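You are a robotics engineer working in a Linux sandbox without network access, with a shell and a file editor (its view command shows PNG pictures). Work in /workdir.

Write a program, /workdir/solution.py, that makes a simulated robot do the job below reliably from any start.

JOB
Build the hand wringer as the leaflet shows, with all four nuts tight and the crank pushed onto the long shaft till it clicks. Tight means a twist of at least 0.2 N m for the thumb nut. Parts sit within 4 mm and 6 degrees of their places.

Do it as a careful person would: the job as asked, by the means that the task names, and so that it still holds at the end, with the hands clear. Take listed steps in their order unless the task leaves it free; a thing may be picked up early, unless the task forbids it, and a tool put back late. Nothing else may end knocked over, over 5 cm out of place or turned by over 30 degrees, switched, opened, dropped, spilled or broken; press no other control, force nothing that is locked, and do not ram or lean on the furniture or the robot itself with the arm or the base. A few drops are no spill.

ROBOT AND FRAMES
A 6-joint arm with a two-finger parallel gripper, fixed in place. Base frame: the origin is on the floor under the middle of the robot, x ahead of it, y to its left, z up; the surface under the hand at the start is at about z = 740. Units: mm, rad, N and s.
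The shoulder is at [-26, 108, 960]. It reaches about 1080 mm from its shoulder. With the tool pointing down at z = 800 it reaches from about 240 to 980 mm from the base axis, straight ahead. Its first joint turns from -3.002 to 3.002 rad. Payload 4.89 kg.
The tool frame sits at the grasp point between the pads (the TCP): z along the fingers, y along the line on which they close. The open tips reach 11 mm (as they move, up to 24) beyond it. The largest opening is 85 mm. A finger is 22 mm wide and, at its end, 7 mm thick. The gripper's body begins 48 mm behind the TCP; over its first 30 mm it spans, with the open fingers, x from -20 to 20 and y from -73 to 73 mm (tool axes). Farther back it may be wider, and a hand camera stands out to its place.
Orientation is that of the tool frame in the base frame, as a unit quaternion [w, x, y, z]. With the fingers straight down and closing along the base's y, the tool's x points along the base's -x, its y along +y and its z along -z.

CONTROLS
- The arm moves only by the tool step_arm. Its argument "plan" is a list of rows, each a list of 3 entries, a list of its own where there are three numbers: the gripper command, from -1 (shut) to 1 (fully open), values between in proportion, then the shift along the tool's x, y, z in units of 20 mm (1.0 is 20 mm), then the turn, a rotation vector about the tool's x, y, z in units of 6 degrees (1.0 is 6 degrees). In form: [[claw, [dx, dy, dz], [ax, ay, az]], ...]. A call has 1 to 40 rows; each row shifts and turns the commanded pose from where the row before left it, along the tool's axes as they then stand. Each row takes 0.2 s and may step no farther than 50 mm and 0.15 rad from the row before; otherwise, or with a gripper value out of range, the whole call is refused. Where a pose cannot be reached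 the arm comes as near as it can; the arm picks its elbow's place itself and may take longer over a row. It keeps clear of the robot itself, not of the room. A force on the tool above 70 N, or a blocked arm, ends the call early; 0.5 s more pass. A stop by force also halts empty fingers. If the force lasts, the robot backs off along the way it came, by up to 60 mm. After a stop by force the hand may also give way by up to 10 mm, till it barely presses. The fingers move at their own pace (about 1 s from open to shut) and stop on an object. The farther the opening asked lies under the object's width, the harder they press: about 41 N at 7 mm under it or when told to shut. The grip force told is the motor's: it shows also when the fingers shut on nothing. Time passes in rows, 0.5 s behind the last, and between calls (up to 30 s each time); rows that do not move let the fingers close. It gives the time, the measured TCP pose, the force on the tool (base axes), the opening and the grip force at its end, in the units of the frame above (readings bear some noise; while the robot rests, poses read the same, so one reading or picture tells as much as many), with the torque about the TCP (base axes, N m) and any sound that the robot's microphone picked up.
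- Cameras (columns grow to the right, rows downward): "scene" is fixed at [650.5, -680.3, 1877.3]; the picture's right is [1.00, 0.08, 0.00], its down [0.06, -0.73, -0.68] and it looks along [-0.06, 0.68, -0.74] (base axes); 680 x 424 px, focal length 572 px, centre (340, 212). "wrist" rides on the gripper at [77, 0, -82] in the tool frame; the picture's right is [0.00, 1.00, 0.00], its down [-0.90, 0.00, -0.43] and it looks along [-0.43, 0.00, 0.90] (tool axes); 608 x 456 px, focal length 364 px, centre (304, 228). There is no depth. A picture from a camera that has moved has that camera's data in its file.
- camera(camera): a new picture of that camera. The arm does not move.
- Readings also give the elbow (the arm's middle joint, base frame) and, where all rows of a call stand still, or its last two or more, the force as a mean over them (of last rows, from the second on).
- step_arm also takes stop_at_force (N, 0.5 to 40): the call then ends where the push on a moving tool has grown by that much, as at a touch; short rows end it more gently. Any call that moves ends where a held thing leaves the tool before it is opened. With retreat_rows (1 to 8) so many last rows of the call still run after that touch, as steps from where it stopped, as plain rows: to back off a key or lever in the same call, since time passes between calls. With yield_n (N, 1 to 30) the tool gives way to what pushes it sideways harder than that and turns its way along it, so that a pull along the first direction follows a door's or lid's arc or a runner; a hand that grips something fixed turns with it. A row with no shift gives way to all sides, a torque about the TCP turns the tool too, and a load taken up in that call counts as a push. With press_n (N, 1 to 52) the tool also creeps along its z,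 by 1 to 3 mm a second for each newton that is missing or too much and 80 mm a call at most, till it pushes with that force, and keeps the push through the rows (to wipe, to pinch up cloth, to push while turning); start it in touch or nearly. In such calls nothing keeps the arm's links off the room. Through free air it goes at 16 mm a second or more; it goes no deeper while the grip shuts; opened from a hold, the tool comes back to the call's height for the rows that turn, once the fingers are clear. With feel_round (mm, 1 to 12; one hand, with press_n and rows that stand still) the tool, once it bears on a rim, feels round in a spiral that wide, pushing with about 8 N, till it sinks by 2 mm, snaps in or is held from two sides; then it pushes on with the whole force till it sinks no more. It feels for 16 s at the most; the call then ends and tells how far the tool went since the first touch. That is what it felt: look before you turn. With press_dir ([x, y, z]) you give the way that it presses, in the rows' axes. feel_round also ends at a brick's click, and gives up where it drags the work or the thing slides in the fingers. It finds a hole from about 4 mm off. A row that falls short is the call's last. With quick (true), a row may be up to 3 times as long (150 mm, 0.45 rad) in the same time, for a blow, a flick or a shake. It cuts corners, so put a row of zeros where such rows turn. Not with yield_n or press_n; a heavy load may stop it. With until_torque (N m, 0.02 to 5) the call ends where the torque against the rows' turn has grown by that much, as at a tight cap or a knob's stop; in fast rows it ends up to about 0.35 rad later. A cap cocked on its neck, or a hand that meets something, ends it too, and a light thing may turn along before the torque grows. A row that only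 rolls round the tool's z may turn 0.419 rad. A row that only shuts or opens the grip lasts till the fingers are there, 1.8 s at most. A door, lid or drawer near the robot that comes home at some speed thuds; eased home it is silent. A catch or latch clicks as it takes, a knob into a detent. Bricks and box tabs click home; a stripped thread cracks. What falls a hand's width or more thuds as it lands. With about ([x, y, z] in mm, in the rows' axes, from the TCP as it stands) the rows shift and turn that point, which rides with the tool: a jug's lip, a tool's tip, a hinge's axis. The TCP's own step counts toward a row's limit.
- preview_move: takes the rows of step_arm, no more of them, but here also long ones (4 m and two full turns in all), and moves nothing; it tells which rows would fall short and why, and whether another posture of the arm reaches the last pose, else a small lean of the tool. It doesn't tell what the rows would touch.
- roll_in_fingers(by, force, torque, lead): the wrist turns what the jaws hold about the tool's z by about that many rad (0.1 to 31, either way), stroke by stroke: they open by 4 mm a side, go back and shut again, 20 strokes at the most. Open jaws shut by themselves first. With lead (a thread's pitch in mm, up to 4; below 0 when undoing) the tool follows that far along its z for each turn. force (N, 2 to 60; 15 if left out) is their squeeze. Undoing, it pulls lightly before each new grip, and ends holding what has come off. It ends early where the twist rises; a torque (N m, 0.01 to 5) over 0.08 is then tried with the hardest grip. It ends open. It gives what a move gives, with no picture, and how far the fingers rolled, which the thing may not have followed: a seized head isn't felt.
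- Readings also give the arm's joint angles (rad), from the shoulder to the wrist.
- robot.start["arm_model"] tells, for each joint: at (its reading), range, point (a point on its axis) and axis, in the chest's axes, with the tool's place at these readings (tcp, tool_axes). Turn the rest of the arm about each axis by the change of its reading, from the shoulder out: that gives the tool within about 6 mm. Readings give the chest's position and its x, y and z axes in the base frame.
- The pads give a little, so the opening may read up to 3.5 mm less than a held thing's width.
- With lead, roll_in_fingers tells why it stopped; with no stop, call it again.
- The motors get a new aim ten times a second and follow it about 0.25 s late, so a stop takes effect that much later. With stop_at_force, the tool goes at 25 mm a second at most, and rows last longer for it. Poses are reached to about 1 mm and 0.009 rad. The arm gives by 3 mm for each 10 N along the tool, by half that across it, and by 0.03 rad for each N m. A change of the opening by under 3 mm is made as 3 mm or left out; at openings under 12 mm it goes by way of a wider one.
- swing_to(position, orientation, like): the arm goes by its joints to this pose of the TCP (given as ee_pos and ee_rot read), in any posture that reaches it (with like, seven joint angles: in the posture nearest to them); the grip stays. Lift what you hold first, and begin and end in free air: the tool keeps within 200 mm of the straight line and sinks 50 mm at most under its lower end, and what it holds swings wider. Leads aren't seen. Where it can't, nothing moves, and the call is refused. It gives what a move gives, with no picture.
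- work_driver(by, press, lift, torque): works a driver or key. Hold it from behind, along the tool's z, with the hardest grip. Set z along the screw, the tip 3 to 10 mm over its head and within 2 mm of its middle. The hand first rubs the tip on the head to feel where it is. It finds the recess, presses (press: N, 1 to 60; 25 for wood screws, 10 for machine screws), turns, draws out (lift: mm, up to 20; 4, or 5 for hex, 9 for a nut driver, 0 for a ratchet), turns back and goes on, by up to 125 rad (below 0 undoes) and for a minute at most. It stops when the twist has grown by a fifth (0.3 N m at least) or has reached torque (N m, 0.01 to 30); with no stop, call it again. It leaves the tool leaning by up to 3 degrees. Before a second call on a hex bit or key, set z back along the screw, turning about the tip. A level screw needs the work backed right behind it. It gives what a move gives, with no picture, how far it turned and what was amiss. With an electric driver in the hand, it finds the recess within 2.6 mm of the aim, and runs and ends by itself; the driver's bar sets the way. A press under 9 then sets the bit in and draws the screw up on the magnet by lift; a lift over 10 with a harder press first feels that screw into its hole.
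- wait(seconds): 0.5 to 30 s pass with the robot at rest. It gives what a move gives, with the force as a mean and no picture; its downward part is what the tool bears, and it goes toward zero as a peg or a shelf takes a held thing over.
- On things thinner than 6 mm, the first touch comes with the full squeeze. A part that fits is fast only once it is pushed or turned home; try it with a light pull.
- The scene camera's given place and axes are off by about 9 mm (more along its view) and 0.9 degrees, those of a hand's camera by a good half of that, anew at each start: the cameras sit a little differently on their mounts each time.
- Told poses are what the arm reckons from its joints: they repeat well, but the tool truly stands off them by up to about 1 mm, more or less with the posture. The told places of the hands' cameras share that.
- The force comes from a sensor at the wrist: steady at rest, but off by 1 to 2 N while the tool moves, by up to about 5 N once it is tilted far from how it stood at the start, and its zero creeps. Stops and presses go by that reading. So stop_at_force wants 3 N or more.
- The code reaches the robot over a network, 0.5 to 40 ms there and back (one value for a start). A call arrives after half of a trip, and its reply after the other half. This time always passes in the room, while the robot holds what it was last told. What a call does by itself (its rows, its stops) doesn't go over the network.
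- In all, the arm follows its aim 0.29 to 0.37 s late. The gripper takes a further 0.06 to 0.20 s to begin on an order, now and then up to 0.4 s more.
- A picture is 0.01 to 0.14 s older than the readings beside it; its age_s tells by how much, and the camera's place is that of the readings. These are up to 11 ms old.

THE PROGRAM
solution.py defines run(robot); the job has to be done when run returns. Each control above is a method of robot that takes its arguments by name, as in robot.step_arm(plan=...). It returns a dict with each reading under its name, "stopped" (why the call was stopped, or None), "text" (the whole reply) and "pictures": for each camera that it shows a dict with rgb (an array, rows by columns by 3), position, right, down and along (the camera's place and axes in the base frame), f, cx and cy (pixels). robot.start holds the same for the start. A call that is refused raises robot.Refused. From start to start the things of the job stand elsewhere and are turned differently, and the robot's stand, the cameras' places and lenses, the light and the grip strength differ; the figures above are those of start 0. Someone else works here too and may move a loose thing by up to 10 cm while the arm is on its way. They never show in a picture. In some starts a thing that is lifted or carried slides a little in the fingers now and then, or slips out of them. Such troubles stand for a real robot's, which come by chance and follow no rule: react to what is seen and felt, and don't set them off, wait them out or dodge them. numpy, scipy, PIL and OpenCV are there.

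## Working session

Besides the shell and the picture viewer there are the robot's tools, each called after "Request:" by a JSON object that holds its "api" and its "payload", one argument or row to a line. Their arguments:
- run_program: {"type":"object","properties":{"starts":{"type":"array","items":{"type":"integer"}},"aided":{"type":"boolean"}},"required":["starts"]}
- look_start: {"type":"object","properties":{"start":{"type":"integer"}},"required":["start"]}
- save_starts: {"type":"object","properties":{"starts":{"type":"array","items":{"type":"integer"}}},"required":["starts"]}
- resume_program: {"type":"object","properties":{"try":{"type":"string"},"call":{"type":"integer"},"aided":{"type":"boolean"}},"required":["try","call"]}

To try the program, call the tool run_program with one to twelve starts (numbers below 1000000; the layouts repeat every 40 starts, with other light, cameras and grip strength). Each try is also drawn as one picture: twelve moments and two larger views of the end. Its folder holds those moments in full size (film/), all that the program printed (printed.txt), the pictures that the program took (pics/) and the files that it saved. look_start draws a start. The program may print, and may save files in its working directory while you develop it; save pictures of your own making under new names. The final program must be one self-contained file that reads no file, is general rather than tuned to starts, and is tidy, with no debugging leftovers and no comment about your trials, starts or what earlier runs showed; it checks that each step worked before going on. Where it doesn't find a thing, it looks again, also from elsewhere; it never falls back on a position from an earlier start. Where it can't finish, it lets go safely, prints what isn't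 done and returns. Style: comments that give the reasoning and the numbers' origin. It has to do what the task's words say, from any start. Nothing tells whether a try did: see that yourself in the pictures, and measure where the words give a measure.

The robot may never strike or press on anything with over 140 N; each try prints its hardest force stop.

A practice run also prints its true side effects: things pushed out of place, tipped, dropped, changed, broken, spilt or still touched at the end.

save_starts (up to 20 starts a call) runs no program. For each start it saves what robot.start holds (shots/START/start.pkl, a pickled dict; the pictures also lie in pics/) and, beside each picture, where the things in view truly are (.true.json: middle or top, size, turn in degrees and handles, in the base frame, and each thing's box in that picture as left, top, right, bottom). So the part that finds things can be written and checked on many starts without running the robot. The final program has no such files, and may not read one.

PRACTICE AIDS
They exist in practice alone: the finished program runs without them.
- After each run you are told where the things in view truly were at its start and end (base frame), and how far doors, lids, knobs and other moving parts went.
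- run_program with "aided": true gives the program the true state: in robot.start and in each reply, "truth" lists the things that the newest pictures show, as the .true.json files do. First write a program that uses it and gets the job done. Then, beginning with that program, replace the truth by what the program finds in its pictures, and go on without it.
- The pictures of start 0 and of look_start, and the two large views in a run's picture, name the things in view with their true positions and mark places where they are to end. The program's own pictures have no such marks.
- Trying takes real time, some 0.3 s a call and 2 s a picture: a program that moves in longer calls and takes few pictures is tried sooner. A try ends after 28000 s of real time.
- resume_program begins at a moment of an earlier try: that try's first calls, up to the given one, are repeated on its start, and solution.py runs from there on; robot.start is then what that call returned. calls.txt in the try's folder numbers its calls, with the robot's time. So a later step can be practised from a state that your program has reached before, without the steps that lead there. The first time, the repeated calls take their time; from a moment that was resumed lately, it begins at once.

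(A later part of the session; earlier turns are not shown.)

Request:
{"api": "run_program", "payload": {
  "starts": [121,124,127,130,133,136]
}}

```text
start 121: the program ran to its end; ended at 436 s after 170 calls; force stops 0; side effects: none; picture: runs/028_start121/film.png
truly, at the start (base frame, mm): lower bearing block middle [549.0, -35.0, 749.0], turned -130.0 degrees; middle bearing block middle [587.0, -191.0, 762.0], turned -39.0 degrees; upper bearing block middle [724.0, -340.0, 754.0], turned -101.0 degrees; lower bearing block middle [453.0, -147.0, 749.0], turned 31.0 degrees; middle bearing block middle [627.0, -407.0, 762.0], turned -18.0 degrees; upper bearing block middle [646.0, -523.0, 754.0], turned 103.0 degrees; rubber buffer middle [449.0, -233.0, 750.0], turned -40.0 degrees; drive roller middle [817.0, -69.0, 768.0], turned -127.0 degrees; pressure roller middle [878.0, -12.0, 768.0], turned -127.0 degrees; top bar middle [718.0, -103.0, 746.0], turned -45.0 degrees; drip pan middle [565.0, -640.0, 753.0], turned -50.0 degrees; thumb nut middle [372.0, -591.0, 748.0], turned 96.0 degrees; thumb nut middle [372.0, -225.0, 748.0], turned -142.0 degrees; thumb nut middle [508.0, -225.0, 748.0], turned -39.0 degrees; thumb nut middle [396.0, -366.0, 748.0], turned 169.0 degrees; wringer crank middle [279.0, -342.0, 751.0], turned -149.0 degrees
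truly, at the end (base frame, mm): lower bearing block middle [505.0, -393.0, 824.0], turned -135.0 degrees; middle bearing block middle [675.0, -223.0, 855.0], turned -135.0 degrees; upper bearing block middle [724.0, -341.0, 754.0], turned -102.0 degrees; rubber buffer middle [484.0, -476.0, 750.0], turned -52.0 degrees; lower bearing block middle [676.0, -223.0, 824.0], turned 44.0 degrees; middle bearing block middle [647.0, -391.0, 755.0], turned -45.0 degrees; upper bearing block middle [646.0, -523.0, 754.0], turned 103.0 degrees; rubber buffer middle [434.0, -218.0, 750.0], turned -28.0 degrees; drive roller middle [581.0, -318.0, 832.0], turned -45.0 degrees; pressure roller middle [877.0, -12.0, 768.0], turned -127.0 degrees; top bar middle [718.0, -103.0, 746.0], turned -45.0 degrees; drip pan middle [592.0, -308.0, 761.0], turned 45.0 degrees; thumb nut middle [372.0, -591.0, 748.0], turned 96.0 degrees; thumb nut middle [372.0, -225.0, 748.0], turned -142.0 degrees; thumb nut middle [466.0, -185.0, 748.0], turned -68.0 degrees; thumb nut middle [396.0, -366.0, 748.0], turned 169.0 degrees
[56] DROP lower block [ -87. -171.   71.]
[56] Trying again, since it was dropped.
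[63] looked for ['lower block'] pics 13 15 found [('lower block', [-111.0, -185.0, 0.0], 0)] missing []
[111] DROP drive roller [-34. -83.  93.]
[111] Trying again, since it was dropped.
[118] looked for ['drive roller'] pics 23 25 found [('drive roller', [-22.0, -135.0, 22.0], 0), ('middle block', [-96.0, -173.0, 0.0], 0), ('buffer', [48.0, -174.0, 0.0], 0), ('nut', [1.0, -174.0, 0.0], 0)] missing []
[142] DROP middle block [-56.  96. 215.]
[142] Trying again, since it was dropped.
[149] looked for ['middle block'] pics 30 32 found [('middle block', [-2.0, 95.0, 14.0], 86)] missing []
[169] Trying again, since no hold on the middle block is in reach.
[169] Trying again, since no hold on the middle block is in reach.
[169] Trying again, since no hold on the middle block is in reach.
[169] Trying again, since no hold on the middle block is in reach.
[169] Stopping, since no hold on the middle block is in reach.
[170] Not done: the right middle block is not in its place; the pressure roller is not in its place; the left upper block is not in its place; the right upper block is not in its place; the left buffer is not in its place; the right buffer is not in its place; the top bar is not in its place; the back left nut is not in its place; the front right nut is not in its place; the back right nut is not in its place; the front left nut is not in its place; the crank is not in its place; the nuts are not tight.
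calls 170 pics 35 cpu 60

start 124: the program ran to its end; ended at 775 s after 292 calls; force stops 0; side effects: wr up0 on the floor; wr mid1 on the floor; wr buffer1 on the floor; wr drive on the floor; picture: runs/028_start124/film.png
truly, at the start (base frame, mm): lower bearing block middle [581.0, -76.0, 749.0], turned 47.0 degrees; middle bearing block middle [632.0, -22.0, 762.0], turned -44.0 degrees; upper bearing block middle [482.0, -163.0, 754.0], turned -38.0 degrees; rubber buffer middle [673.0, -619.0, 750.0], turned -59.0 degrees; lower bearing block middle [619.0, -165.0, 749.0], turned 45.0 degrees; middle bearing block middle [553.0, -186.0, 762.0], turned -88.0 degrees; upper bearing block middle [323.0, -337.0, 754.0], turned -34.0 degrees; rubber buffer middle [497.0, -316.0, 750.0], turned 146.0 degrees; drive roller middle [882.0, -61.0, 768.0], turned -135.0 degrees; pressure roller middle [950.0, -13.0, 768.0], turned -135.0 degrees; top bar middle [809.0, -112.0, 746.0], turned -45.0 degrees; drip pan middle [495.0, -658.0, 753.0], turned -94.0 degrees; thumb nut middle [628.0, -497.0, 748.0], turned 5.0 degrees; thumb nut middle [497.0, -428.0, 748.0], turned 15.0 degrees; thumb nut middle [398.0, -279.0, 748.0], turned 180.0 degrees; thumb nut middle [251.0, -651.0, 748.0], turned 162.0 degrees
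truly, at the end (base frame, mm): lower bearing block middle [746.0, -223.0, 824.0], turned 46.0 degrees; middle bearing block middle [625.0, 11.0, 762.0], turned -130.0 degrees; rubber buffer middle [673.0, -619.0, 750.0], turned -59.0 degrees; lower bearing block middle [576.0, -392.0, 824.0], turned 45.0 degrees; upper bearing block middle [323.0, -337.0, 754.0], turned -34.0 degrees; pressure roller middle [950.0, -13.0, 768.0], turned -135.0 degrees; top bar middle [809.0, -112.0, 746.0], turned -45.0 degrees; drip pan middle [661.0, -308.0, 761.0], turned 46.0 degrees; thumb nut middle [628.0, -497.0, 748.0], turned 5.0 degrees; thumb nut middle [497.0, -428.0, 748.0], turned 15.0 degrees; thumb nut middle [398.0, -279.0, 748.0], turned 180.0 degrees; thumb nut middle [251.0, -651.0, 748.0], turned 162.0 degrees; wringer crank middle [376.0, -492.0, 751.0], turned -166.0 degrees
[57] DROP lower block [-102. -215.   70.]
[57] Trying again, since it was dropped.
[64] looked for ['lower block'] pics 13 15 found [('lower block', [-109.0, -221.0, 0.0], 0)] missing []
[114] DROP drive roller [ -9. -21. 230.]
[114] Trying again, since it was dropped.
[155] looked for ['drive roller'] pics 23 42 found [('middle block', [-199.0, -251.0, 0.0], 0), ('buffer', [614.0, 323.0, 13.0], 21)] missing ['drive roller', 'middle block', 'upper block']
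[155] Trying again, since the drive roller is not found.
[189] looked for ['drive roller', 'middle block', 'upper block'] pics 43 59 found [] missing ['drive roller', 'middle block', 'upper block']
[189] Trying again, since the drive roller is not found.
[223] looked for ['drive roller', 'middle block', 'upper block'] pics 60 76 found [] missing ['drive roller', 'middle block', 'upper block']
[223] Trying again, since the drive roller is not found.
[257] looked for ['drive roller', 'middle block', 'upper block'] pics 77 93 found [] missing ['drive roller', 'middle block', 'upper block']
[257] Trying again, since the drive roller is not found.
[291] looked for ['drive roller', 'middle block', 'upper block'] pics 94 110 found [] missing ['drive roller', 'middle block', 'upper block']
[291] Stopping, since the drive roller is not found.
[292] Not done: the drive roller is not in its place; the left middle block is not in its place; the right middle block is not in its place; the pressure roller is not in its place; the left upper block is not in its place; the right upper block is not in its place; the left buffer is not in its place; the right buffer is not in its place; the top bar is not in its place; the back left nut is not in its place; the front right nut is not in its place; the back right nut is not in its place; the front left nut is not in its place; the crank is not in its place; the nuts are not tight.
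calls 292 pics 110 cpu 163

start 127: the program ran to its end; ended at 503 s after 203 calls; force stops 0; side effects: none; picture: runs/028_start127/film.png
truly, at the start (base frame, mm): lower bearing block middle [684.0, -286.0, 749.0], turned -80.0 degrees; middle bearing block middle [622.0, -215.0, 762.0], turned -147.0 degrees; upper bearing block middle [559.0, -324.0, 754.0], turned 86.0 degrees; rubber buffer middle [340.0, -481.0, 750.0], turned -150.0 degrees; lower bearing block middle [571.0, -233.0, 749.0], turned -126.0 degrees; middle bearing block middle [445.0, -357.0, 762.0], turned -1.0 degrees; upper bearing block middle [565.0, -633.0, 754.0], turned 118.0 degrees; rubber buffer middle [667.0, -616.0, 750.0], turned 92.0 degrees; drive roller middle [856.0, -189.0, 768.0], turned -134.0 degrees; pressure roller middle [922.0, -139.0, 768.0], turned -134.0 degrees; top bar middle [780.0, -235.0, 746.0], turned -44.0 degrees; drip pan middle [590.0, -764.0, 753.0], turned -145.0 degrees; thumb nut middle [477.0, -445.0, 748.0], turned -158.0 degrees; thumb nut middle [536.0, -398.0, 748.0], turned 19.0 degrees; thumb nut middle [437.0, -523.0, 748.0], turned 52.0 degrees; thumb nut middle [281.0, -630.0, 748.0], turned -167.0 degrees
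truly, at the end (base frame, mm): lower bearing block middle [684.0, -286.0, 749.0], turned -80.0 degrees; middle bearing block middle [622.0, -215.0, 762.0], turned -147.0 degrees; upper bearing block middle [559.0, -324.0, 754.0], turned 86.0 degrees; rubber buffer middle [340.0, -481.0, 750.0], turned -150.0 degrees; lower bearing block middle [571.0, -233.0, 749.0], turned -126.0 degrees; middle bearing block middle [445.0, -357.0, 762.0], turned -1.0 degrees; upper bearing block middle [565.0, -633.0, 754.0], turned 118.0 degrees; rubber buffer middle [667.0, -616.0, 750.0], turned 92.0 degrees; drive roller middle [856.0, -189.0, 768.0], turned -134.0 degrees; pressure roller middle [922.0, -139.0, 768.0], turned -134.0 degrees; top bar middle [780.0, -235.0, 746.0], turned -44.0 degrees; drip pan middle [662.0, -449.0, 761.0], turned -135.0 degrees; thumb nut middle [477.0, -445.0, 748.0], turned -158.0 degrees; thumb nut middle [536.0, -398.0, 748.0], turned 19.0 degrees; thumb nut middle [437.0, -523.0, 748.0], turned 52.0 degrees; thumb nut middle [281.0, -630.0, 748.0], turned -167.0 degrees
[25] DROP pan [-0.  0. 83.]
[25] Trying again, since it was dropped.
[66] looked for ['pan'] pics 10 29 found [] missing ['pan']
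[66] Trying again, since the pan is not found.
[100] looked for ['pan'] pics 30 46 found [] missing ['pan']
[100] Trying again, since the pan is not found.
[134] looked for ['pan'] pics 47 63 found [] missing ['pan']
[134] Trying again, since the pan is not found.
[168] looked for ['pan'] pics 64 80 found [] missing ['pan']
[168] Trying again, since the pan is not found.
[202] looked for ['pan'] pics 81 97 found [] missing ['pan']
[202] Stopping, since the pan is not found.
[203] Not done: the drip pan is not in its place; the left lower block is not in its place; the right lower block is not in its place; the drive roller is not in its place; the left middle block is not in its place; the right middle block is not in its place; the pressure roller is not in its place; the left upper block is not in its place; the right upper block is not in its place; the left buffer is not in its place; the right buffer is not in its place; the top bar is not in its place; the back left nut is not in its place; the front right nut is not in its place; the back right nut is not in its place; the front left nut is not in its place; the crank is not in its place; the nuts are not tight.
calls 203 pics 97 cpu 85

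start 130: the program ran to its end; ended at 528 s after 217 calls; force stops 0; side effects: none; picture: runs/028_start130/film.png
truly, at the start (base frame, mm): lower bearing block middle [353.0, 512.0, 749.0], turned 130.0 degrees; middle bearing block middle [399.0, 489.0, 762.0], turned 151.0 degrees; upper bearing block middle [780.0, 261.0, 754.0], turned -157.0 degrees; rubber buffer middle [552.0, 417.0, 750.0], turned -23.0 degrees; lower bearing block middle [458.0, 546.0, 749.0], turned 37.0 degrees; middle bearing block middle [674.0, 300.0, 762.0], turned -64.0 degrees; upper bearing block middle [508.0, 481.0, 754.0], turned -58.0 degrees; rubber buffer middle [726.0, 127.0, 750.0], turned -1.0 degrees; drive roller middle [335.0, 725.0, 768.0], turned -45.0 degrees; pressure roller middle [287.0, 792.0, 768.0], turned -45.0 degrees; top bar middle [440.0, 692.0, 746.0], turned -141.0 degrees; drip pan middle [960.0, 503.0, 753.0], turned 32.0 degrees; thumb nut middle [577.0, 260.0, 748.0], turned 102.0 degrees; thumb nut middle [793.0, 560.0, 748.0], turned -85.0 degrees; thumb nut middle [634.0, 341.0, 748.0], turned 91.0 degrees; thumb nut middle [517.0, 380.0, 748.0], turned 159.0 degrees
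truly, at the end (base frame, mm): lower bearing block middle [353.0, 512.0, 749.0], turned 130.0 degrees; middle bearing block middle [399.0, 489.0, 762.0], turned 151.0 degrees; upper bearing block middle [780.0, 261.0, 754.0], turned -157.0 degrees; rubber buffer middle [552.0, 417.0, 750.0], turned -23.0 degrees; lower bearing block middle [458.0, 546.0, 749.0], turned 37.0 degrees; middle bearing block middle [674.0, 300.0, 762.0], turned -64.0 degrees; upper bearing block middle [508.0, 481.0, 754.0], turned -58.0 degrees; rubber buffer middle [726.0, 127.0, 750.0], turned -1.0 degrees; drive roller middle [335.0, 725.0, 768.0], turned -45.0 degrees; pressure roller middle [287.0, 792.0, 768.0], turned -45.0 degrees; top bar middle [440.0, 692.0, 746.0], turned -141.0 degrees; drip pan middle [614.0, 544.0, 766.0], turned -44.0 degrees; thumb nut middle [577.0, 260.0, 748.0], turned 102.0 degrees; thumb nut middle [793.0, 560.0, 748.0], turned -85.0 degrees; thumb nut middle [634.0, 341.0, 748.0], turned 91.0 degrees; thumb nut middle [517.0, 380.0, 748.0], turned 159.0 degrees
[23] set down pan [ 500. -125.]
[39] DROP pan [-0. -0. 83.]
[39] Trying again, since it was dropped.
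[80] looked for ['pan'] pics 12 31 found [] missing ['pan']
[80] Trying again, since the pan is not found.
[114] looked for ['pan'] pics 32 48 found [] missing ['pan']
[114] Trying again, since the pan is not found.
[148] looked for ['pan'] pics 49 65 found [] missing ['pan']
[148] Trying again, since the pan is not found.
[182] looked for ['pan'] pics 66 82 found [] missing ['pan']
[182] Trying again, since the pan is not found.
[216] looked for ['pan'] pics 83 99 found [] missing ['pan']
[216] Stopping, since the pan is not found.
[217] Not done: the drip pan is not in its place; the left lower block is not in its place; the right lower block is not in its place; the drive roller is not in its place; the left middle block is not in its place; the right middle block is not in its place; the pressure roller is not in its place; the left upper block is not in its place; the right upper block is not in its place; the left buffer is not in its place; the right buffer is not in its place; the top bar is not in its place; the back left nut is not in its place; the front right nut is not in its place; the back right nut is not in its place; the front left nut is not in its place; the crank is not in its place; the nuts are not tight.
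calls 217 pics 99 cpu 92

start 133: the program ran to its end; ended at 331 s after 120 calls; force stops 0; side effects: none; picture: runs/028_start133/film.png
truly, at the start (base frame, mm): lower bearing block middle [450.0, 610.0, 749.0], turned -42.0 degrees; middle bearing block middle [509.0, 499.0, 762.0], turned -43.0 degrees; upper bearing block middle [607.0, 477.0, 754.0], turned 161.0 degrees; rubber buffer middle [654.0, 326.0, 750.0], turned -83.0 degrees; lower bearing block middle [493.0, 564.0, 749.0], turned 100.0 degrees; middle bearing block middle [517.0, 427.0, 762.0], turned -39.0 degrees; upper bearing block middle [807.0, 435.0, 754.0], turned -138.0 degrees; rubber buffer middle [806.0, 669.0, 750.0], turned -18.0 degrees; drive roller middle [365.0, 762.0, 768.0], turned -46.0 degrees; pressure roller middle [318.0, 830.0, 768.0], turned -46.0 degrees; top bar middle [467.0, 726.0, 746.0], turned 47.0 degrees; drip pan middle [930.0, 515.0, 753.0], turned -40.0 degrees; thumb nut middle [663.0, 406.0, 748.0], turned -6.0 degrees; thumb nut middle [771.0, 387.0, 748.0], turned -125.0 degrees; thumb nut middle [761.0, 245.0, 748.0], turned -2.0 degrees; thumb nut middle [705.0, 300.0, 748.0], turned -51.0 degrees
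truly, at the end (base frame, mm): lower bearing block middle [576.0, 676.0, 824.0], turned -45.0 degrees; middle bearing block middle [509.0, 499.0, 762.0], turned -43.0 degrees; upper bearing block middle [607.0, 477.0, 754.0], turned 161.0 degrees; rubber buffer middle [654.0, 326.0, 750.0], turned -83.0 degrees; lower bearing block middle [718.0, 510.0, 757.0], turned 136.0 degrees; middle bearing block middle [517.0, 427.0, 762.0], turned -39.0 degrees; upper bearing block middle [807.0, 435.0, 754.0], turned -138.0 degrees; rubber buffer middle [714.0, 361.0, 750.0], turned -78.0 degrees; drive roller middle [365.0, 762.0, 768.0], turned -46.0 degrees; pressure roller middle [318.0, 830.0, 768.0], turned -46.0 degrees; top bar middle [467.0, 726.0, 746.0], turned 47.0 degrees; drip pan middle [661.0, 591.0, 761.0], turned -45.0 degrees; thumb nut middle [663.0, 406.0, 748.0], turned -6.0 degrees; thumb nut middle [771.0, 387.0, 748.0], turned -125.0 degrees; thumb nut middle [761.0, 245.0, 748.0], turned -2.0 degrees; thumb nut middle [705.0, 300.0, 748.0], turned -51.0 degrees
[27] set down buffer [ 200. -125.]
[43] DROP pan [255.  72.  85.]
[43] Trying again, since it was dropped.
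[50] looked for ['pan'] pics 13 15 found [('pan', [251.0, 103.0, 0.0], 0)] missing []
[112] DROP lower block [ 96.  -0. 224.]
[112] Trying again, since it was dropped.
[119] looked for ['lower block'] pics 23 25 found [('lower block', [96.0, -17.0, 8.0], 4)] missing []
[119] Trying again, since no hold on the lower block is in reach.
[119] Trying again, since no hold on the lower block is in reach.
[119] Trying again, since no hold on the lower block is in reach.
[119] Trying again, since no hold on the lower block is in reach.
[119] Stopping, since no hold on the lower block is in reach.
[120] Not done: the right lower block is not in its place; the drive roller is not in its place; the left middle block is not in its place; the right middle block is not in its place; the pressure roller is not in its place; the left upper block is not in its place; the right upper block is not in its place; the left buffer is not in its place; the right buffer is not in its place; the top bar is not in its place; the back left nut is not in its place; the front right nut is not in its place; the back right nut is not in its place; the front left nut is not in its place; the crank is not in its place; the nuts are not tight.
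calls 120 pics 25 cpu 55

start 136: the program ran to its end; ended at 825 s after 321 calls; force stops 0; side effects: none; picture: runs/028_start136/film.png
truly, at the start (base frame, mm): lower bearing block middle [623.0, 347.0, 749.0], turned 106.0 degrees; middle bearing block middle [684.0, 642.0, 762.0], turned -179.0 degrees; upper bearing block middle [877.0, 577.0, 754.0], turned -34.0 degrees; rubber buffer middle [738.0, 294.0, 750.0], turned -49.0 degrees; lower bearing block middle [501.0, 406.0, 749.0], turned -141.0 degrees; middle bearing block middle [555.0, 280.0, 762.0], turned 66.0 degrees; upper bearing block middle [644.0, 217.0, 754.0], turned 140.0 degrees; rubber buffer middle [817.0, 300.0, 750.0], turned 136.0 degrees; drive roller middle [413.0, 655.0, 768.0], turned -42.0 degrees; pressure roller middle [361.0, 719.0, 768.0], turned -42.0 degrees; top bar middle [527.0, 639.0, 746.0], turned -139.0 degrees; drip pan middle [973.0, 354.0, 753.0], turned 19.0 degrees; thumb nut middle [690.0, 181.0, 748.0], turned 95.0 degrees; thumb nut middle [706.0, 247.0, 748.0], turned 132.0 degrees; thumb nut middle [757.0, 161.0, 748.0], turned -164.0 degrees; thumb nut middle [1018.0, 141.0, 748.0], turned -64.0 degrees
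truly, at the end (base frame, mm): lower bearing block middle [688.0, 513.0, 772.0], turned 154.0 degrees; middle bearing block middle [684.0, 642.0, 762.0], turned -179.0 degrees; upper bearing block middle [591.0, 414.0, 754.0], turned -5.0 degrees; rubber buffer middle [738.0, 294.0, 750.0], turned -49.0 degrees; lower bearing block middle [611.0, 569.0, 824.0], turned -45.0 degrees; middle bearing block middle [555.0, 280.0, 762.0], turned 66.0 degrees; upper bearing block middle [644.0, 217.0, 754.0], turned 140.0 degrees; rubber buffer middle [817.0, 300.0, 750.0], turned 136.0 degrees; drive roller middle [413.0, 655.0, 768.0], turned -42.0 degrees; pressure roller middle [361.0, 719.0, 768.0], turned -42.0 degrees; top bar middle [527.0, 639.0, 746.0], turned -139.0 degrees; drip pan middle [696.0, 485.0, 761.0], turned -45.0 degrees; thumb nut middle [690.0, 181.0, 748.0], turned 95.0 degrees; thumb nut middle [706.0, 247.0, 748.0], turned 132.0 degrees; thumb nut middle [757.0, 161.0, 748.0], turned -164.0 degrees; thumb nut middle [1018.0, 141.0, 748.0], turned -64.0 degrees
[25] set down upper block [ -25. -125.]
[40] DROP pan [272.  37.  73.]
[40] Trying again, since it was dropped.
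[47] looked for ['pan'] pics 13 15 found [('pan', [277.0, 62.0, 0.0], 0)] missing []
[88] DROP lower block [-30.  31.  80.]
[88] Trying again, since it was dropped.
[129] looked for ['lower block'] pics 20 39 found [] missing ['lower block']
[184] looked for ['lower block'] pics 43 59 found [] missing ['lower block']
[184] Trying again, since the lower block is not found.
[218] looked for ['lower block'] pics 60 76 found [] missing ['lower block']
[218] Trying again, since the lower block is not found.
[252] looked for ['lower block'] pics 77 93 found [] missing ['lower block']
[252] Trying again, since the lower block is not found.
[286] looked for ['lower block'] pics 94 110 found [] missing ['lower block']
[286] Trying again, since the lower block is not found.
[320] looked for ['lower block'] pics 111 127 found [] missing ['lower block']
[320] Stopping, since the lower block is not found.
[321] Not done: the right lower block is not in its place; the drive roller is not in its place; the left middle block is not in its place; the right middle block is not in its place; the pressure roller is not in its place; the left upper block is not in its place; the right upper block is not in its place; the left buffer is not in its place; the right buffer is not in its place; the top bar is not in its place; the back left nut is not in its place; the front right nut is not in its place; the back right nut is not in its place; the front left nut is not in its place; the crank is not in its place; the nuts are not tight.
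calls 321 pics 127 cpu 170
```

```bash
cd /workdir && ls && cat build.sh && wc -l src/* && cp -r src src_028 2>/dev/null; cat src/00_head* src/10_geometry* src/20_parts*
```

```text
__pycache__
build.sh
dev
layouts
pics
runs
shots
solution.py
src
src_022
src_023
src_026
start0
view
#!/bin/bash
cd /workdir; python - "$@" <<'PY'
import glob,sys
parts=[open(f).read().strip('\n') for f in sorted(glob.glob('src/*.py'))+sys.argv[1:]]
open('solution.py','w').write('\n\n\n'.join(parts)+'\n')
PY
python -m py_compile solution.py && wc -l solution.py
    29 src/00_head.py
   207 src/10_geometry.py
   175 src/20_parts.py
   216 src/30_arm.py
   194 src/40_vision.py
   245 src/45_finding.py
   192 src/50_plan.py
   240 src/60_bench.py
   149 src/70_holds.py
   151 src/80_choose.py
   132 src/85_handle.py
   370 src/90_build.py
     9 src/99_run.py
  2309 total
"""Builds the hand wringer in the order of its leaflet.

The hand camera surveys the table and calibrates its own mount on the holes of the parts. Every
part is found by fitting a model of it to the pictures, looked at again just before it is taken,
measured in the fingers, put in its place with guarded moves and checked there. A model of the
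arm and of all things on the table keeps every move clear.

Units are mm, rad and N. A pose is a 4 x 4 matrix, in the base frame unless said otherwise.
"""
import contextlib
import copy
import itertools
from functools import cached_property, lru_cache

import cv2
import numpy as np
from scipy.optimize import least_squares
from scipy.spatial import ConvexHull, Delaunay, cKDTree
from scipy.spatial.transform import Rotation

TABLE_Z = 740.0  # as the task gives it; the calibration refines it


class Trouble(Exception):
    """A step did not go as planned. The caller may look again and retry."""


class Slip(Trouble):
    """The held part has left the fingers."""
# --------------------------------------------------------------------------------------------
# Geometry
# --------------------------------------------------------------------------------------------

X, Y, Z = np.eye(3)
rad = np.radians


def unit(v):
    return v / np.maximum(np.linalg.norm(v, axis=-1, keepdims=True), 1e-12)


def pose(rotation, position):
    T = np.eye(4)
    T[:3, :3], T[:3, 3] = rotation, position
    return T


def shift(offset):
    return pose(np.eye(3), offset)


def turn(rotation_vector):
    return pose(cv2.Rodrigues(np.array(rotation_vector, float))[0], (0, 0, 0))


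def flat(x, y, z, yaw):
    return shift((x, y, z)) @ turn(Z * yaw)


def inv(T):
    return pose(T[:3, :3].T, -T[:3, :3].T @ T[:3, 3])


def carry(T, points):
    return np.asarray(points, float) @ T[:3, :3].T + T[:3, 3]


def up(T, height, axis=Z):
    return shift(axis * height) @ T


def back(T, distance):
    return T @ shift(-Z * distance)


def rotvec(T):
    """The rotation vector of a pose."""
    sine = np.array([T[2, 1] - T[1, 2], T[0, 2] - T[2, 0], T[1, 0] - T[0, 1]]) / 2
    angle = np.arctan2(np.linalg.norm(sine), (np.trace(T[:3, :3]) - 1) / 2)
    if angle > 3:  # near a half turn the sine tells nothing of the axis
        return Rotation.from_matrix(T[:3, :3]).as_rotvec()
    return sine / np.sinc(angle / np.pi)


def yaw_of(T):
    return np.arctan2(T[1, 0], T[0, 0])


def gap(A, B):
    """Distance and angle between two poses."""
    return np.linalg.norm(A[:3, 3] - B[:3, 3]), np.linalg.norm(rotvec(inv(A) @ B))


def twist(A, B):
    """The shift and the turn from A to B, in base axes."""
    return np.r_[B[:3, 3] - A[:3, 3], rotvec(B @ inv(A))]


def blend(A, B, t):
    rotation = A @ turn(rotvec(inv(A) @ B) * t)
    return pose(rotation[:3, :3], A[:3, 3] + t * (B[:3, 3] - A[:3, 3]))


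def grid(*axes):
    """All combinations of the values, one to a row."""
    return np.stack(np.meshgrid(*axes, indexing="ij"), -1).reshape(-1, len(axes)).astype(float)


def spaced(a, b, spacing):
    """Points from a to b, both included, no farther apart than spacing."""
    a, b = np.asarray(a, float), np.asarray(b, float)
    return np.linspace(a, b, max(2, int(np.ceil(np.linalg.norm(b - a) / spacing)) + 1))


def ring(centre, axis, radius, count=24):
    u = unit(np.cross(axis, X if abs(axis[0]) < 0.9 else Y))
    angles = np.linspace(0, 2 * np.pi, count, endpoint=False)[:, None]
    return np.asarray(centre) + radius * (np.cos(angles) * u + np.sin(angles) * np.cross(axis, u))


class Solid:
    """The convex hull of some points, in one paint."""

    def __init__(self, points, paint):
        self.points, self.paint = np.asarray(points, float), paint
        self.hull = ConvexHull(self.points)
        _, first, self.face_of = np.unique(np.round(self.hull.equations, 4) + 0.0, axis=0,
                                           return_index=True, return_inverse=True)
        self.planes = self.hull.equations[first]
        self.centre = self.points.mean(0)
        self.radius = np.linalg.norm(self.points - self.centre, axis=1).max()

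    def edges(self):
        """Yields both ends of each edge and the normals of the two faces that meet in it."""
        faces = self.face_of.ravel()
        for i, (corners, neighbours) in enumerate(zip(self.hull.simplices, self.hull.neighbors)):
            for k, j in enumerate(neighbours):
                if j > i and faces[i] != faces[j]:
                    a, b = self.points[np.delete(corners, k)]
                    yield a, b, self.planes[faces[i], :3], self.planes[faces[j], :3]

    def skin(self, spacing):
        """Points that cover the surface, with their normals."""
        found = []
        for corners, plane in zip(self.points[self.hull.simplices], self.hull.equations):
            opposite = np.linalg.norm(np.roll(corners, 1, 0) - np.roll(corners, 2, 0), axis=1)
            apex, b, c = np.roll(corners, -opposite.argmin(), 0)
            rows = int(opposite.max() / (0.7 * spacing)) + 2
            for t in np.linspace(0, 1, rows):
                row = spaced(apex + t * (b - apex), apex + t * (c - apex), 0.7 * spacing)
                found.append(np.c_[row, np.tile(plane[:3], (len(row), 1))])
        found = np.vstack(found)
        cells = np.c_[np.floor(found[:, :3] / spacing + 0.37), np.round(found[:, 3:])]
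        found = found[np.unique(cells, axis=0, return_index=True)[1]]
        return found[:, :3], found[:, 3:]

    def depth(self, points):
        """How far inside the points lie (below 0: outside)."""
        return -(points @ self.planes[:, :3].T + self.planes[:, 3]).max(1)

    def hides(self, points, eye):
        """Which of the points the solid hides from the eye. Its own skin (0.3 mm) does not."""
        hidden = np.zeros(len(points), bool)
        sight = eye - points
        aside = np.linalg.norm(np.cross(self.centre - points, unit(sight)), axis=1)
        near = aside < self.radius
        outside = points[near] @ self.planes[:, :3].T + self.planes[:, 3] + 0.3
        rate = sight[near] @ self.planes[:, :3].T + 1e-9
        crossing = -outside / rate
        enter = np.where(rate < 0, crossing, 0).max(1, initial=0)
        hidden[near] = enter < np.where(rate > 0, crossing, 1).min(1, initial=1)
        return hidden


def box(xs, ys, zs, paint):
    return Solid(grid(xs, ys, zs), paint)


def lathe(origin, axis, profile, paint):
    """A turned solid; the profile lists (distance along the axis, radius)."""
    return Solid(np.vstack([ring(np.add(origin, axis * t), axis, r) for t, r in profile]), paint)


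class Model:
    """A thing's shape: convex solids, the mouths of its holes (centre, axis, radius), and the
    edges of grooves in its top (end, end)."""

    def __init__(self, solids, holes=(), grooves=()):
        self.solids, self.grooves = solids, grooves
        self.holes = [(np.array(centre, float), axis, radius) for centre, axis, radius in holes]
        self.corners = np.vstack([solid.points for solid in solids])
        self.middle = (self.corners.min(0) + self.corners.max(0)) / 2
        self.size = np.linalg.norm(self.corners - self.middle, axis=1).max()

    def outermost(self, points):
        return ~np.any([solid.depth(points) > 0.2 for solid in self.solids], axis=0)

    @cached_property
    def skin(self):
        """Surface points about 3 mm apart, their normals and their paints."""
        skins = [solid.skin(3.0) for solid in self.solids]
        points, normals = (np.vstack(column) for column in zip(*skins))
        paints = np.concatenate([[s.paint] * len(p) for s, (p, _) in zip(self.solids, skins)])
        keep = self.outermost(points + 0.5 * normals)
        return points[keep], normals[keep], paints[keep]

    @cached_property
    def edges(self):
        """Samples along all edges: place, direction, both face normals, weight, paint."""
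        spacing = np.clip(self.size / 25, 1.5, 4.0)
        rows, paints = [], []

        def add(a, b, first, second, weight, paint):
            length = np.linalg.norm(b - a)
            count = max(1, round(length / spacing))
            for t in (np.arange(count) + 0.5) / count:
                rows.append(np.r_[a + t * (b - a), (b - a) / length, first, second,
                                  weight * length / count / spacing])
                paints.append(paint)

        for solid in self.solids:
            for edge in solid.edges():
                add(*edge, 1.0, solid.paint)
        for centre, axis, radius in self.holes:  # the clearest edges there are, so they count more
            mouth = ring(centre, axis, radius)
            for a, b in zip(mouth, np.roll(mouth, 1, 0)):
                if any(solid.depth(np.array([a, b])).min() > -0.2 for solid in self.solids):
                    add(a, b, axis, unit(centre - (a + b) / 2), 2.0, "hole")
        for a, b in self.grooves:
            add(a, b, Z, Z, 2.0, "hole")
        rows = np.array(rows)
        keep = self.outermost(rows[:, :3] + 0.4 * unit(rows[:, 6:9] + rows[:, 9:12]))
        return (*np.hsplit(rows[keep, :12], 4), rows[keep, 12], np.array(paints)[keep])

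    def hides(self, points, eye):
        return np.any([solid.hides(points, eye) for solid in self.solids], axis=0)
# --------------------------------------------------------------------------------------------
# The kit. All sizes are measured on the parts, by triangulation with the hand camera.
# The frame's own axes: x along it to the right (the crank's side in the leaflet), y to the back,
# z up from the table. Parts have their origin under their middle; rollers and crank on their axis.
# --------------------------------------------------------------------------------------------

STUD_X, STUD_Y, STUD_TOP = 120.0, 26.0, 208.0
SHOULDER = 187.0  # here the stud's thinner thread ends; a hole that is 0.5 mm off catches on it
PLATE_TOP, PEDESTAL_TOP = 8.0, 75.0
RIB_HEIGHT, PAN_PLAY = 6.0, 2.0  # ribs on the frame's plate fence the pan in, this closely
HEIGHT = {"lower block": 18.0, "middle block": 44.0, "upper block": 18.0, "buffer": 20.0,
          "top bar": 12.0, "nut": 16.0, "pan": 26.0}
BLOCKS = ("lower block", "middle block", "upper block")
ROLLERS = ("drive roller", "pressure roller")
PAN_WALL = 3.0  # with the bead on its rim
BORE = 5.6  # the radius of the blocks' half bores
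PIN_HEIGHT = 11.0  # the upper block's pin, which takes the buffer
SHAFT_END = 162.0  # the long shaft's end, from the middle of the drive roller
CRANK_THROW, HUB_LENGTH, CRANK_PLATE = 66.0, 27.0, 6.5
BORE_DEPTH = 20.5  # the crank goes this far onto the shaft
PITCH, THREAD = 1.25, 7.0  # M8; a nut slides down till it is this far over the bar

# The stack on each pedestal. A roller's axis lies in the joint between two blocks.
LEVEL = {"pan": PLATE_TOP, "lower block": PEDESTAL_TOP}
LEVEL["drive roller"] = LEVEL["middle block"] = PEDESTAL_TOP + HEIGHT["lower block"]
LEVEL["pressure roller"] = LEVEL["upper block"] = LEVEL["middle block"] + HEIGHT["middle block"]
LEVEL["buffer"] = LEVEL["upper block"] + HEIGHT["upper block"]
LEVEL["top bar"] = LEVEL["buffer"] + HEIGHT["buffer"]
LEVEL["nut"] = LEVEL["top bar"] + HEIGHT["top bar"]
LEVEL["crank"] = LEVEL["drive roller"] - 1  # the 10 mm shaft lies at the bottom of a 12 mm bore

# The leaflet is a 420 x 305 mm card that leans back; its 4 x 3 panels are framed in black.
LEAFLET_UP = np.array([0, np.sin(rad(29.5)), np.cos(rad(29.5))])
PANEL_COLUMNS, PANEL_ROWS = np.linspace(-201, 201, 5), np.linspace(8, 272, 4)


def frame_model():
    solids = [box((-148.5, 148.5), (-69, 69), (0, PLATE_TOP), "green")]
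    for side in (-1, 1):
        xs = (side * 108.5, side * 131.5)
        solids.append(Solid(np.vstack([grid(xs, (-61.5, 61.5), [PLATE_TOP]),
                                       grid(xs, (-40, 40), [PEDESTAL_TOP])]), "green"))
        solids += [lathe((side * STUD_X, y, 0), Z, [(PEDESTAL_TOP, 4), (STUD_TOP - 1, 4),
                                                    (STUD_TOP, 3)], "steel")
                   for y in (-STUD_Y, STUD_Y)]
        ribs = (PLATE_TOP, PLATE_TOP + RIB_HEIGHT)
        solids.append(box((side * 82, side * 85.5), (-30, 30), ribs, "green"))
        solids += [box((side * 40, side * 74.5), (s * 52, s * 55.5), ribs, "green") for s in (-1, 1)]
    return Model(solids)


def block_model(kind, paint):
    top = HEIGHT[kind]
    solids = [box((-36, 36), (-10, 10), (0, top), paint)]
    if kind == "upper block":
        solids.append(lathe((0, 0, top), Z, [(0, 3.5), (PIN_HEIGHT - 1.5, 3.5), (PIN_HEIGHT, 2.2)],
                            "steel"))
    holes = [((x, 0, z), axis, 4.5) for x in (-STUD_Y, STUD_Y) for z, axis in ((top, Z), (0, -Z))]
    if kind == "lower block":  # only its half bore tells which way up it belongs
        return Model(solids, holes + [((0, s * 10, top), s * Y, BORE) for s in (-1, 1)],
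                     [grid([s * BORE], (-10, 10), [top]) for s in (-1, 1)])
    return Model(solids, holes)


def roller_model(paint, right_end):
    origin = (0, 0, 0)
    return Model([lathe(origin, X, [(-86, 20), (-84, 22), (84, 22), (86, 20)], paint),
                  lathe(origin, X, [(-109, 5.5), (-106, 9), (106, 9), (109, 5.5)], "steel"),
                  lathe(origin, X, [(-135, 4), (-134, 5), (right_end - 1, 5), (right_end, 4)], "steel")])


def bar_model():
    zs = (0, HEIGHT["top bar"])
    return Model([box((-109, 109), (-15.3, 15.3), zs, "green")]
                 + [box((s * 108, s * 132), (-36, 36), zs, "green") for s in (-1, 1)],
                 [((x, y, zs[1]), Z, 4.5) for x in (-STUD_X, STUD_X) for y in (-STUD_Y, STUD_Y)])


def pan_model():
    """160 x 100 mm over a 2.5 mm bead that runs round the rim; the tub counts as filled."""
    def outline(radius, z):
        return [(x + radius * np.cos(a), y + radius * np.sin(a), z)
                for i, (x, y) in enumerate(((72, 42), (-72, 42), (-72, -42), (72, -42)))
                for a in rad(90 * i + np.array([0, 45, 90]))]

    rim = np.array(outline(6.5, 24.5))
    beads = [Solid(np.vstack([ring(end, unit(b - a), 1.25, 12) for end in (a, b)]), "line")
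             for a, b in zip(rim, np.roll(rim, 1, 0))]
    return Model([Solid(outline(5, 0) + outline(6.5, 2) + outline(6.5, 24.5), "steel")] + beads)


def crank_model():
    """As it hangs on the shaft: the bore's mouth at the origin, the hub along x, the arm down."""
    back, handle = HUB_LENGTH, (HUB_LENGTH, 0, -CRANK_THROW)
    return Model([lathe((0, 0, 0), X, [(0, 10.8), (back, 10.8)], "green"),
                  box((back - CRANK_PLATE, back), (-7, 7), (0, -CRANK_THROW - 8.5), "green"),
                  lathe(handle, X, [(0, 7.5), (5, 10.6), (53.5, 10.6), (58.5, 7.5)], "red")],
                 [((0, 0, 0), -X, 5.2)])


def leaflet_model():
    """The card and the fold behind it; the origin is the middle of its lower edge."""
    top = 305 * LEAFLET_UP
    return Model([Solid([(x, y, z) for x in (-210, 210)
                         for y, z in ((0, 0), (top[1], top[2]), (top[1] + 20, 0))], "card")])


MODELS = {
    "frame": frame_model(),
    "stud tip": Model([lathe((0, 0, 0), Z, [(-30, 4), (-1, 4), (0, 3)], "steel")]),
    "shaft end": Model([lathe((0, 0, 0), X, [(-28, 5), (-1, 5), (0, 4)], "steel")]),
    "leaflet": leaflet_model(),
    "cradle": Model([box((-57, 57), (-42, 42), (0, 6), "wood")]  # the half under one roller
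                    + [box((s * 38, s * 54), (-28, 28), (6, 15), "wood") for s in (-1, 1)]),
    "pan": pan_model(),
    "lower block": block_model("lower block", "tan"),
    "middle block": block_model("middle block", "white"),
    "upper block": block_model("upper block", "brown"),
    "drive roller": roller_model("cream", SHAFT_END),
    "pressure roller": roller_model("grey", 135),
    "buffer": Model([lathe((0, 0, 0), Z, [(0, 10.7), (20, 10.7)], "red")],
                    [((0, 0, 20), Z, 4.3), ((0, 0, 0), -Z, 4.3)]),
    "top bar": bar_model(),
    "nut": Model([lathe((0, 0, 0), Z, [(5, 12.7), (16, 12.7)], "brass"),
                  lathe((0, 0, 0), Z, [(0, 8.5), (5, 8.5)], "brass")],
                 [((0, 0, 16), Z, 3.9), ((0, 0, 0), -Z, 3.9)]),
    "crank": crank_model(),
}
KIT = {"pan": 1, "lower block": 2, "drive roller": 1, "middle block": 2, "pressure roller": 1,
       "upper block": 2, "buffer": 2, "top bar": 1, "nut": 4, "crank": 1}

# The turns about their x in which the small parts can stay after a fall. At 50 degrees a nut rests
# on the rims of its collar and its head.
TUMBLES = {**dict.fromkeys(("middle block", "upper block", "buffer"), rad([90])),
           "lower block": rad([90, 180]), "nut": rad([50, 90, 180])}


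def lying(kind, tilt):
    """The pose of a part on a level at z = 0, turned about its x."""
    return up(turn(X * tilt), -carry(turn(X * tilt), MODELS[kind].corners)[:, 2].min())


def rests(kind, fallen):
    """The ways a part may lie. As laid out, the rollers are in a cradle and the crank on a side."""
    if kind == "crank":
        return [lying(kind, np.pi / 2), lying(kind, -np.pi / 2)]
    if kind in ROLLERS:
        return [shift(Z * 28)] + [lying(kind, 0)] * fallen
    return [np.eye(4)] + [lying(kind, tilt) for tilt in TUMBLES.get(kind, []) if fallen]


class Thing:
    """One thing on the table, in the fingers or in the wringer."""

    def __init__(self, kind, T):
        self.kind, self.model, self.T = kind, MODELS[kind], T
        self.loose = kind in KIT

    @property
    def middle(self):
        return carry(self.T, self.model.middle)

    @property
    def tumbled(self):
        return self.kind in TUMBLES and self.T[2, 2] < np.cos(rad(30))

    def overlaps(self, other):
        """Whether the two would have to be more than 2 mm inside each other."""
        if np.linalg.norm(self.middle - other.middle) > self.model.size + other.model.size:
            return False
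        for a, b in ((self, other), (other, self)):
            points = carry(inv(b.T) @ a.T, np.vstack([a.model.skin[0][::3], a.model.middle]))
            if any(np.any(solid.depth(points) > 2) for solid in b.model.solids):
                return True
        return self.kind == other.kind and np.linalg.norm(self.middle - other.middle) < 15
```

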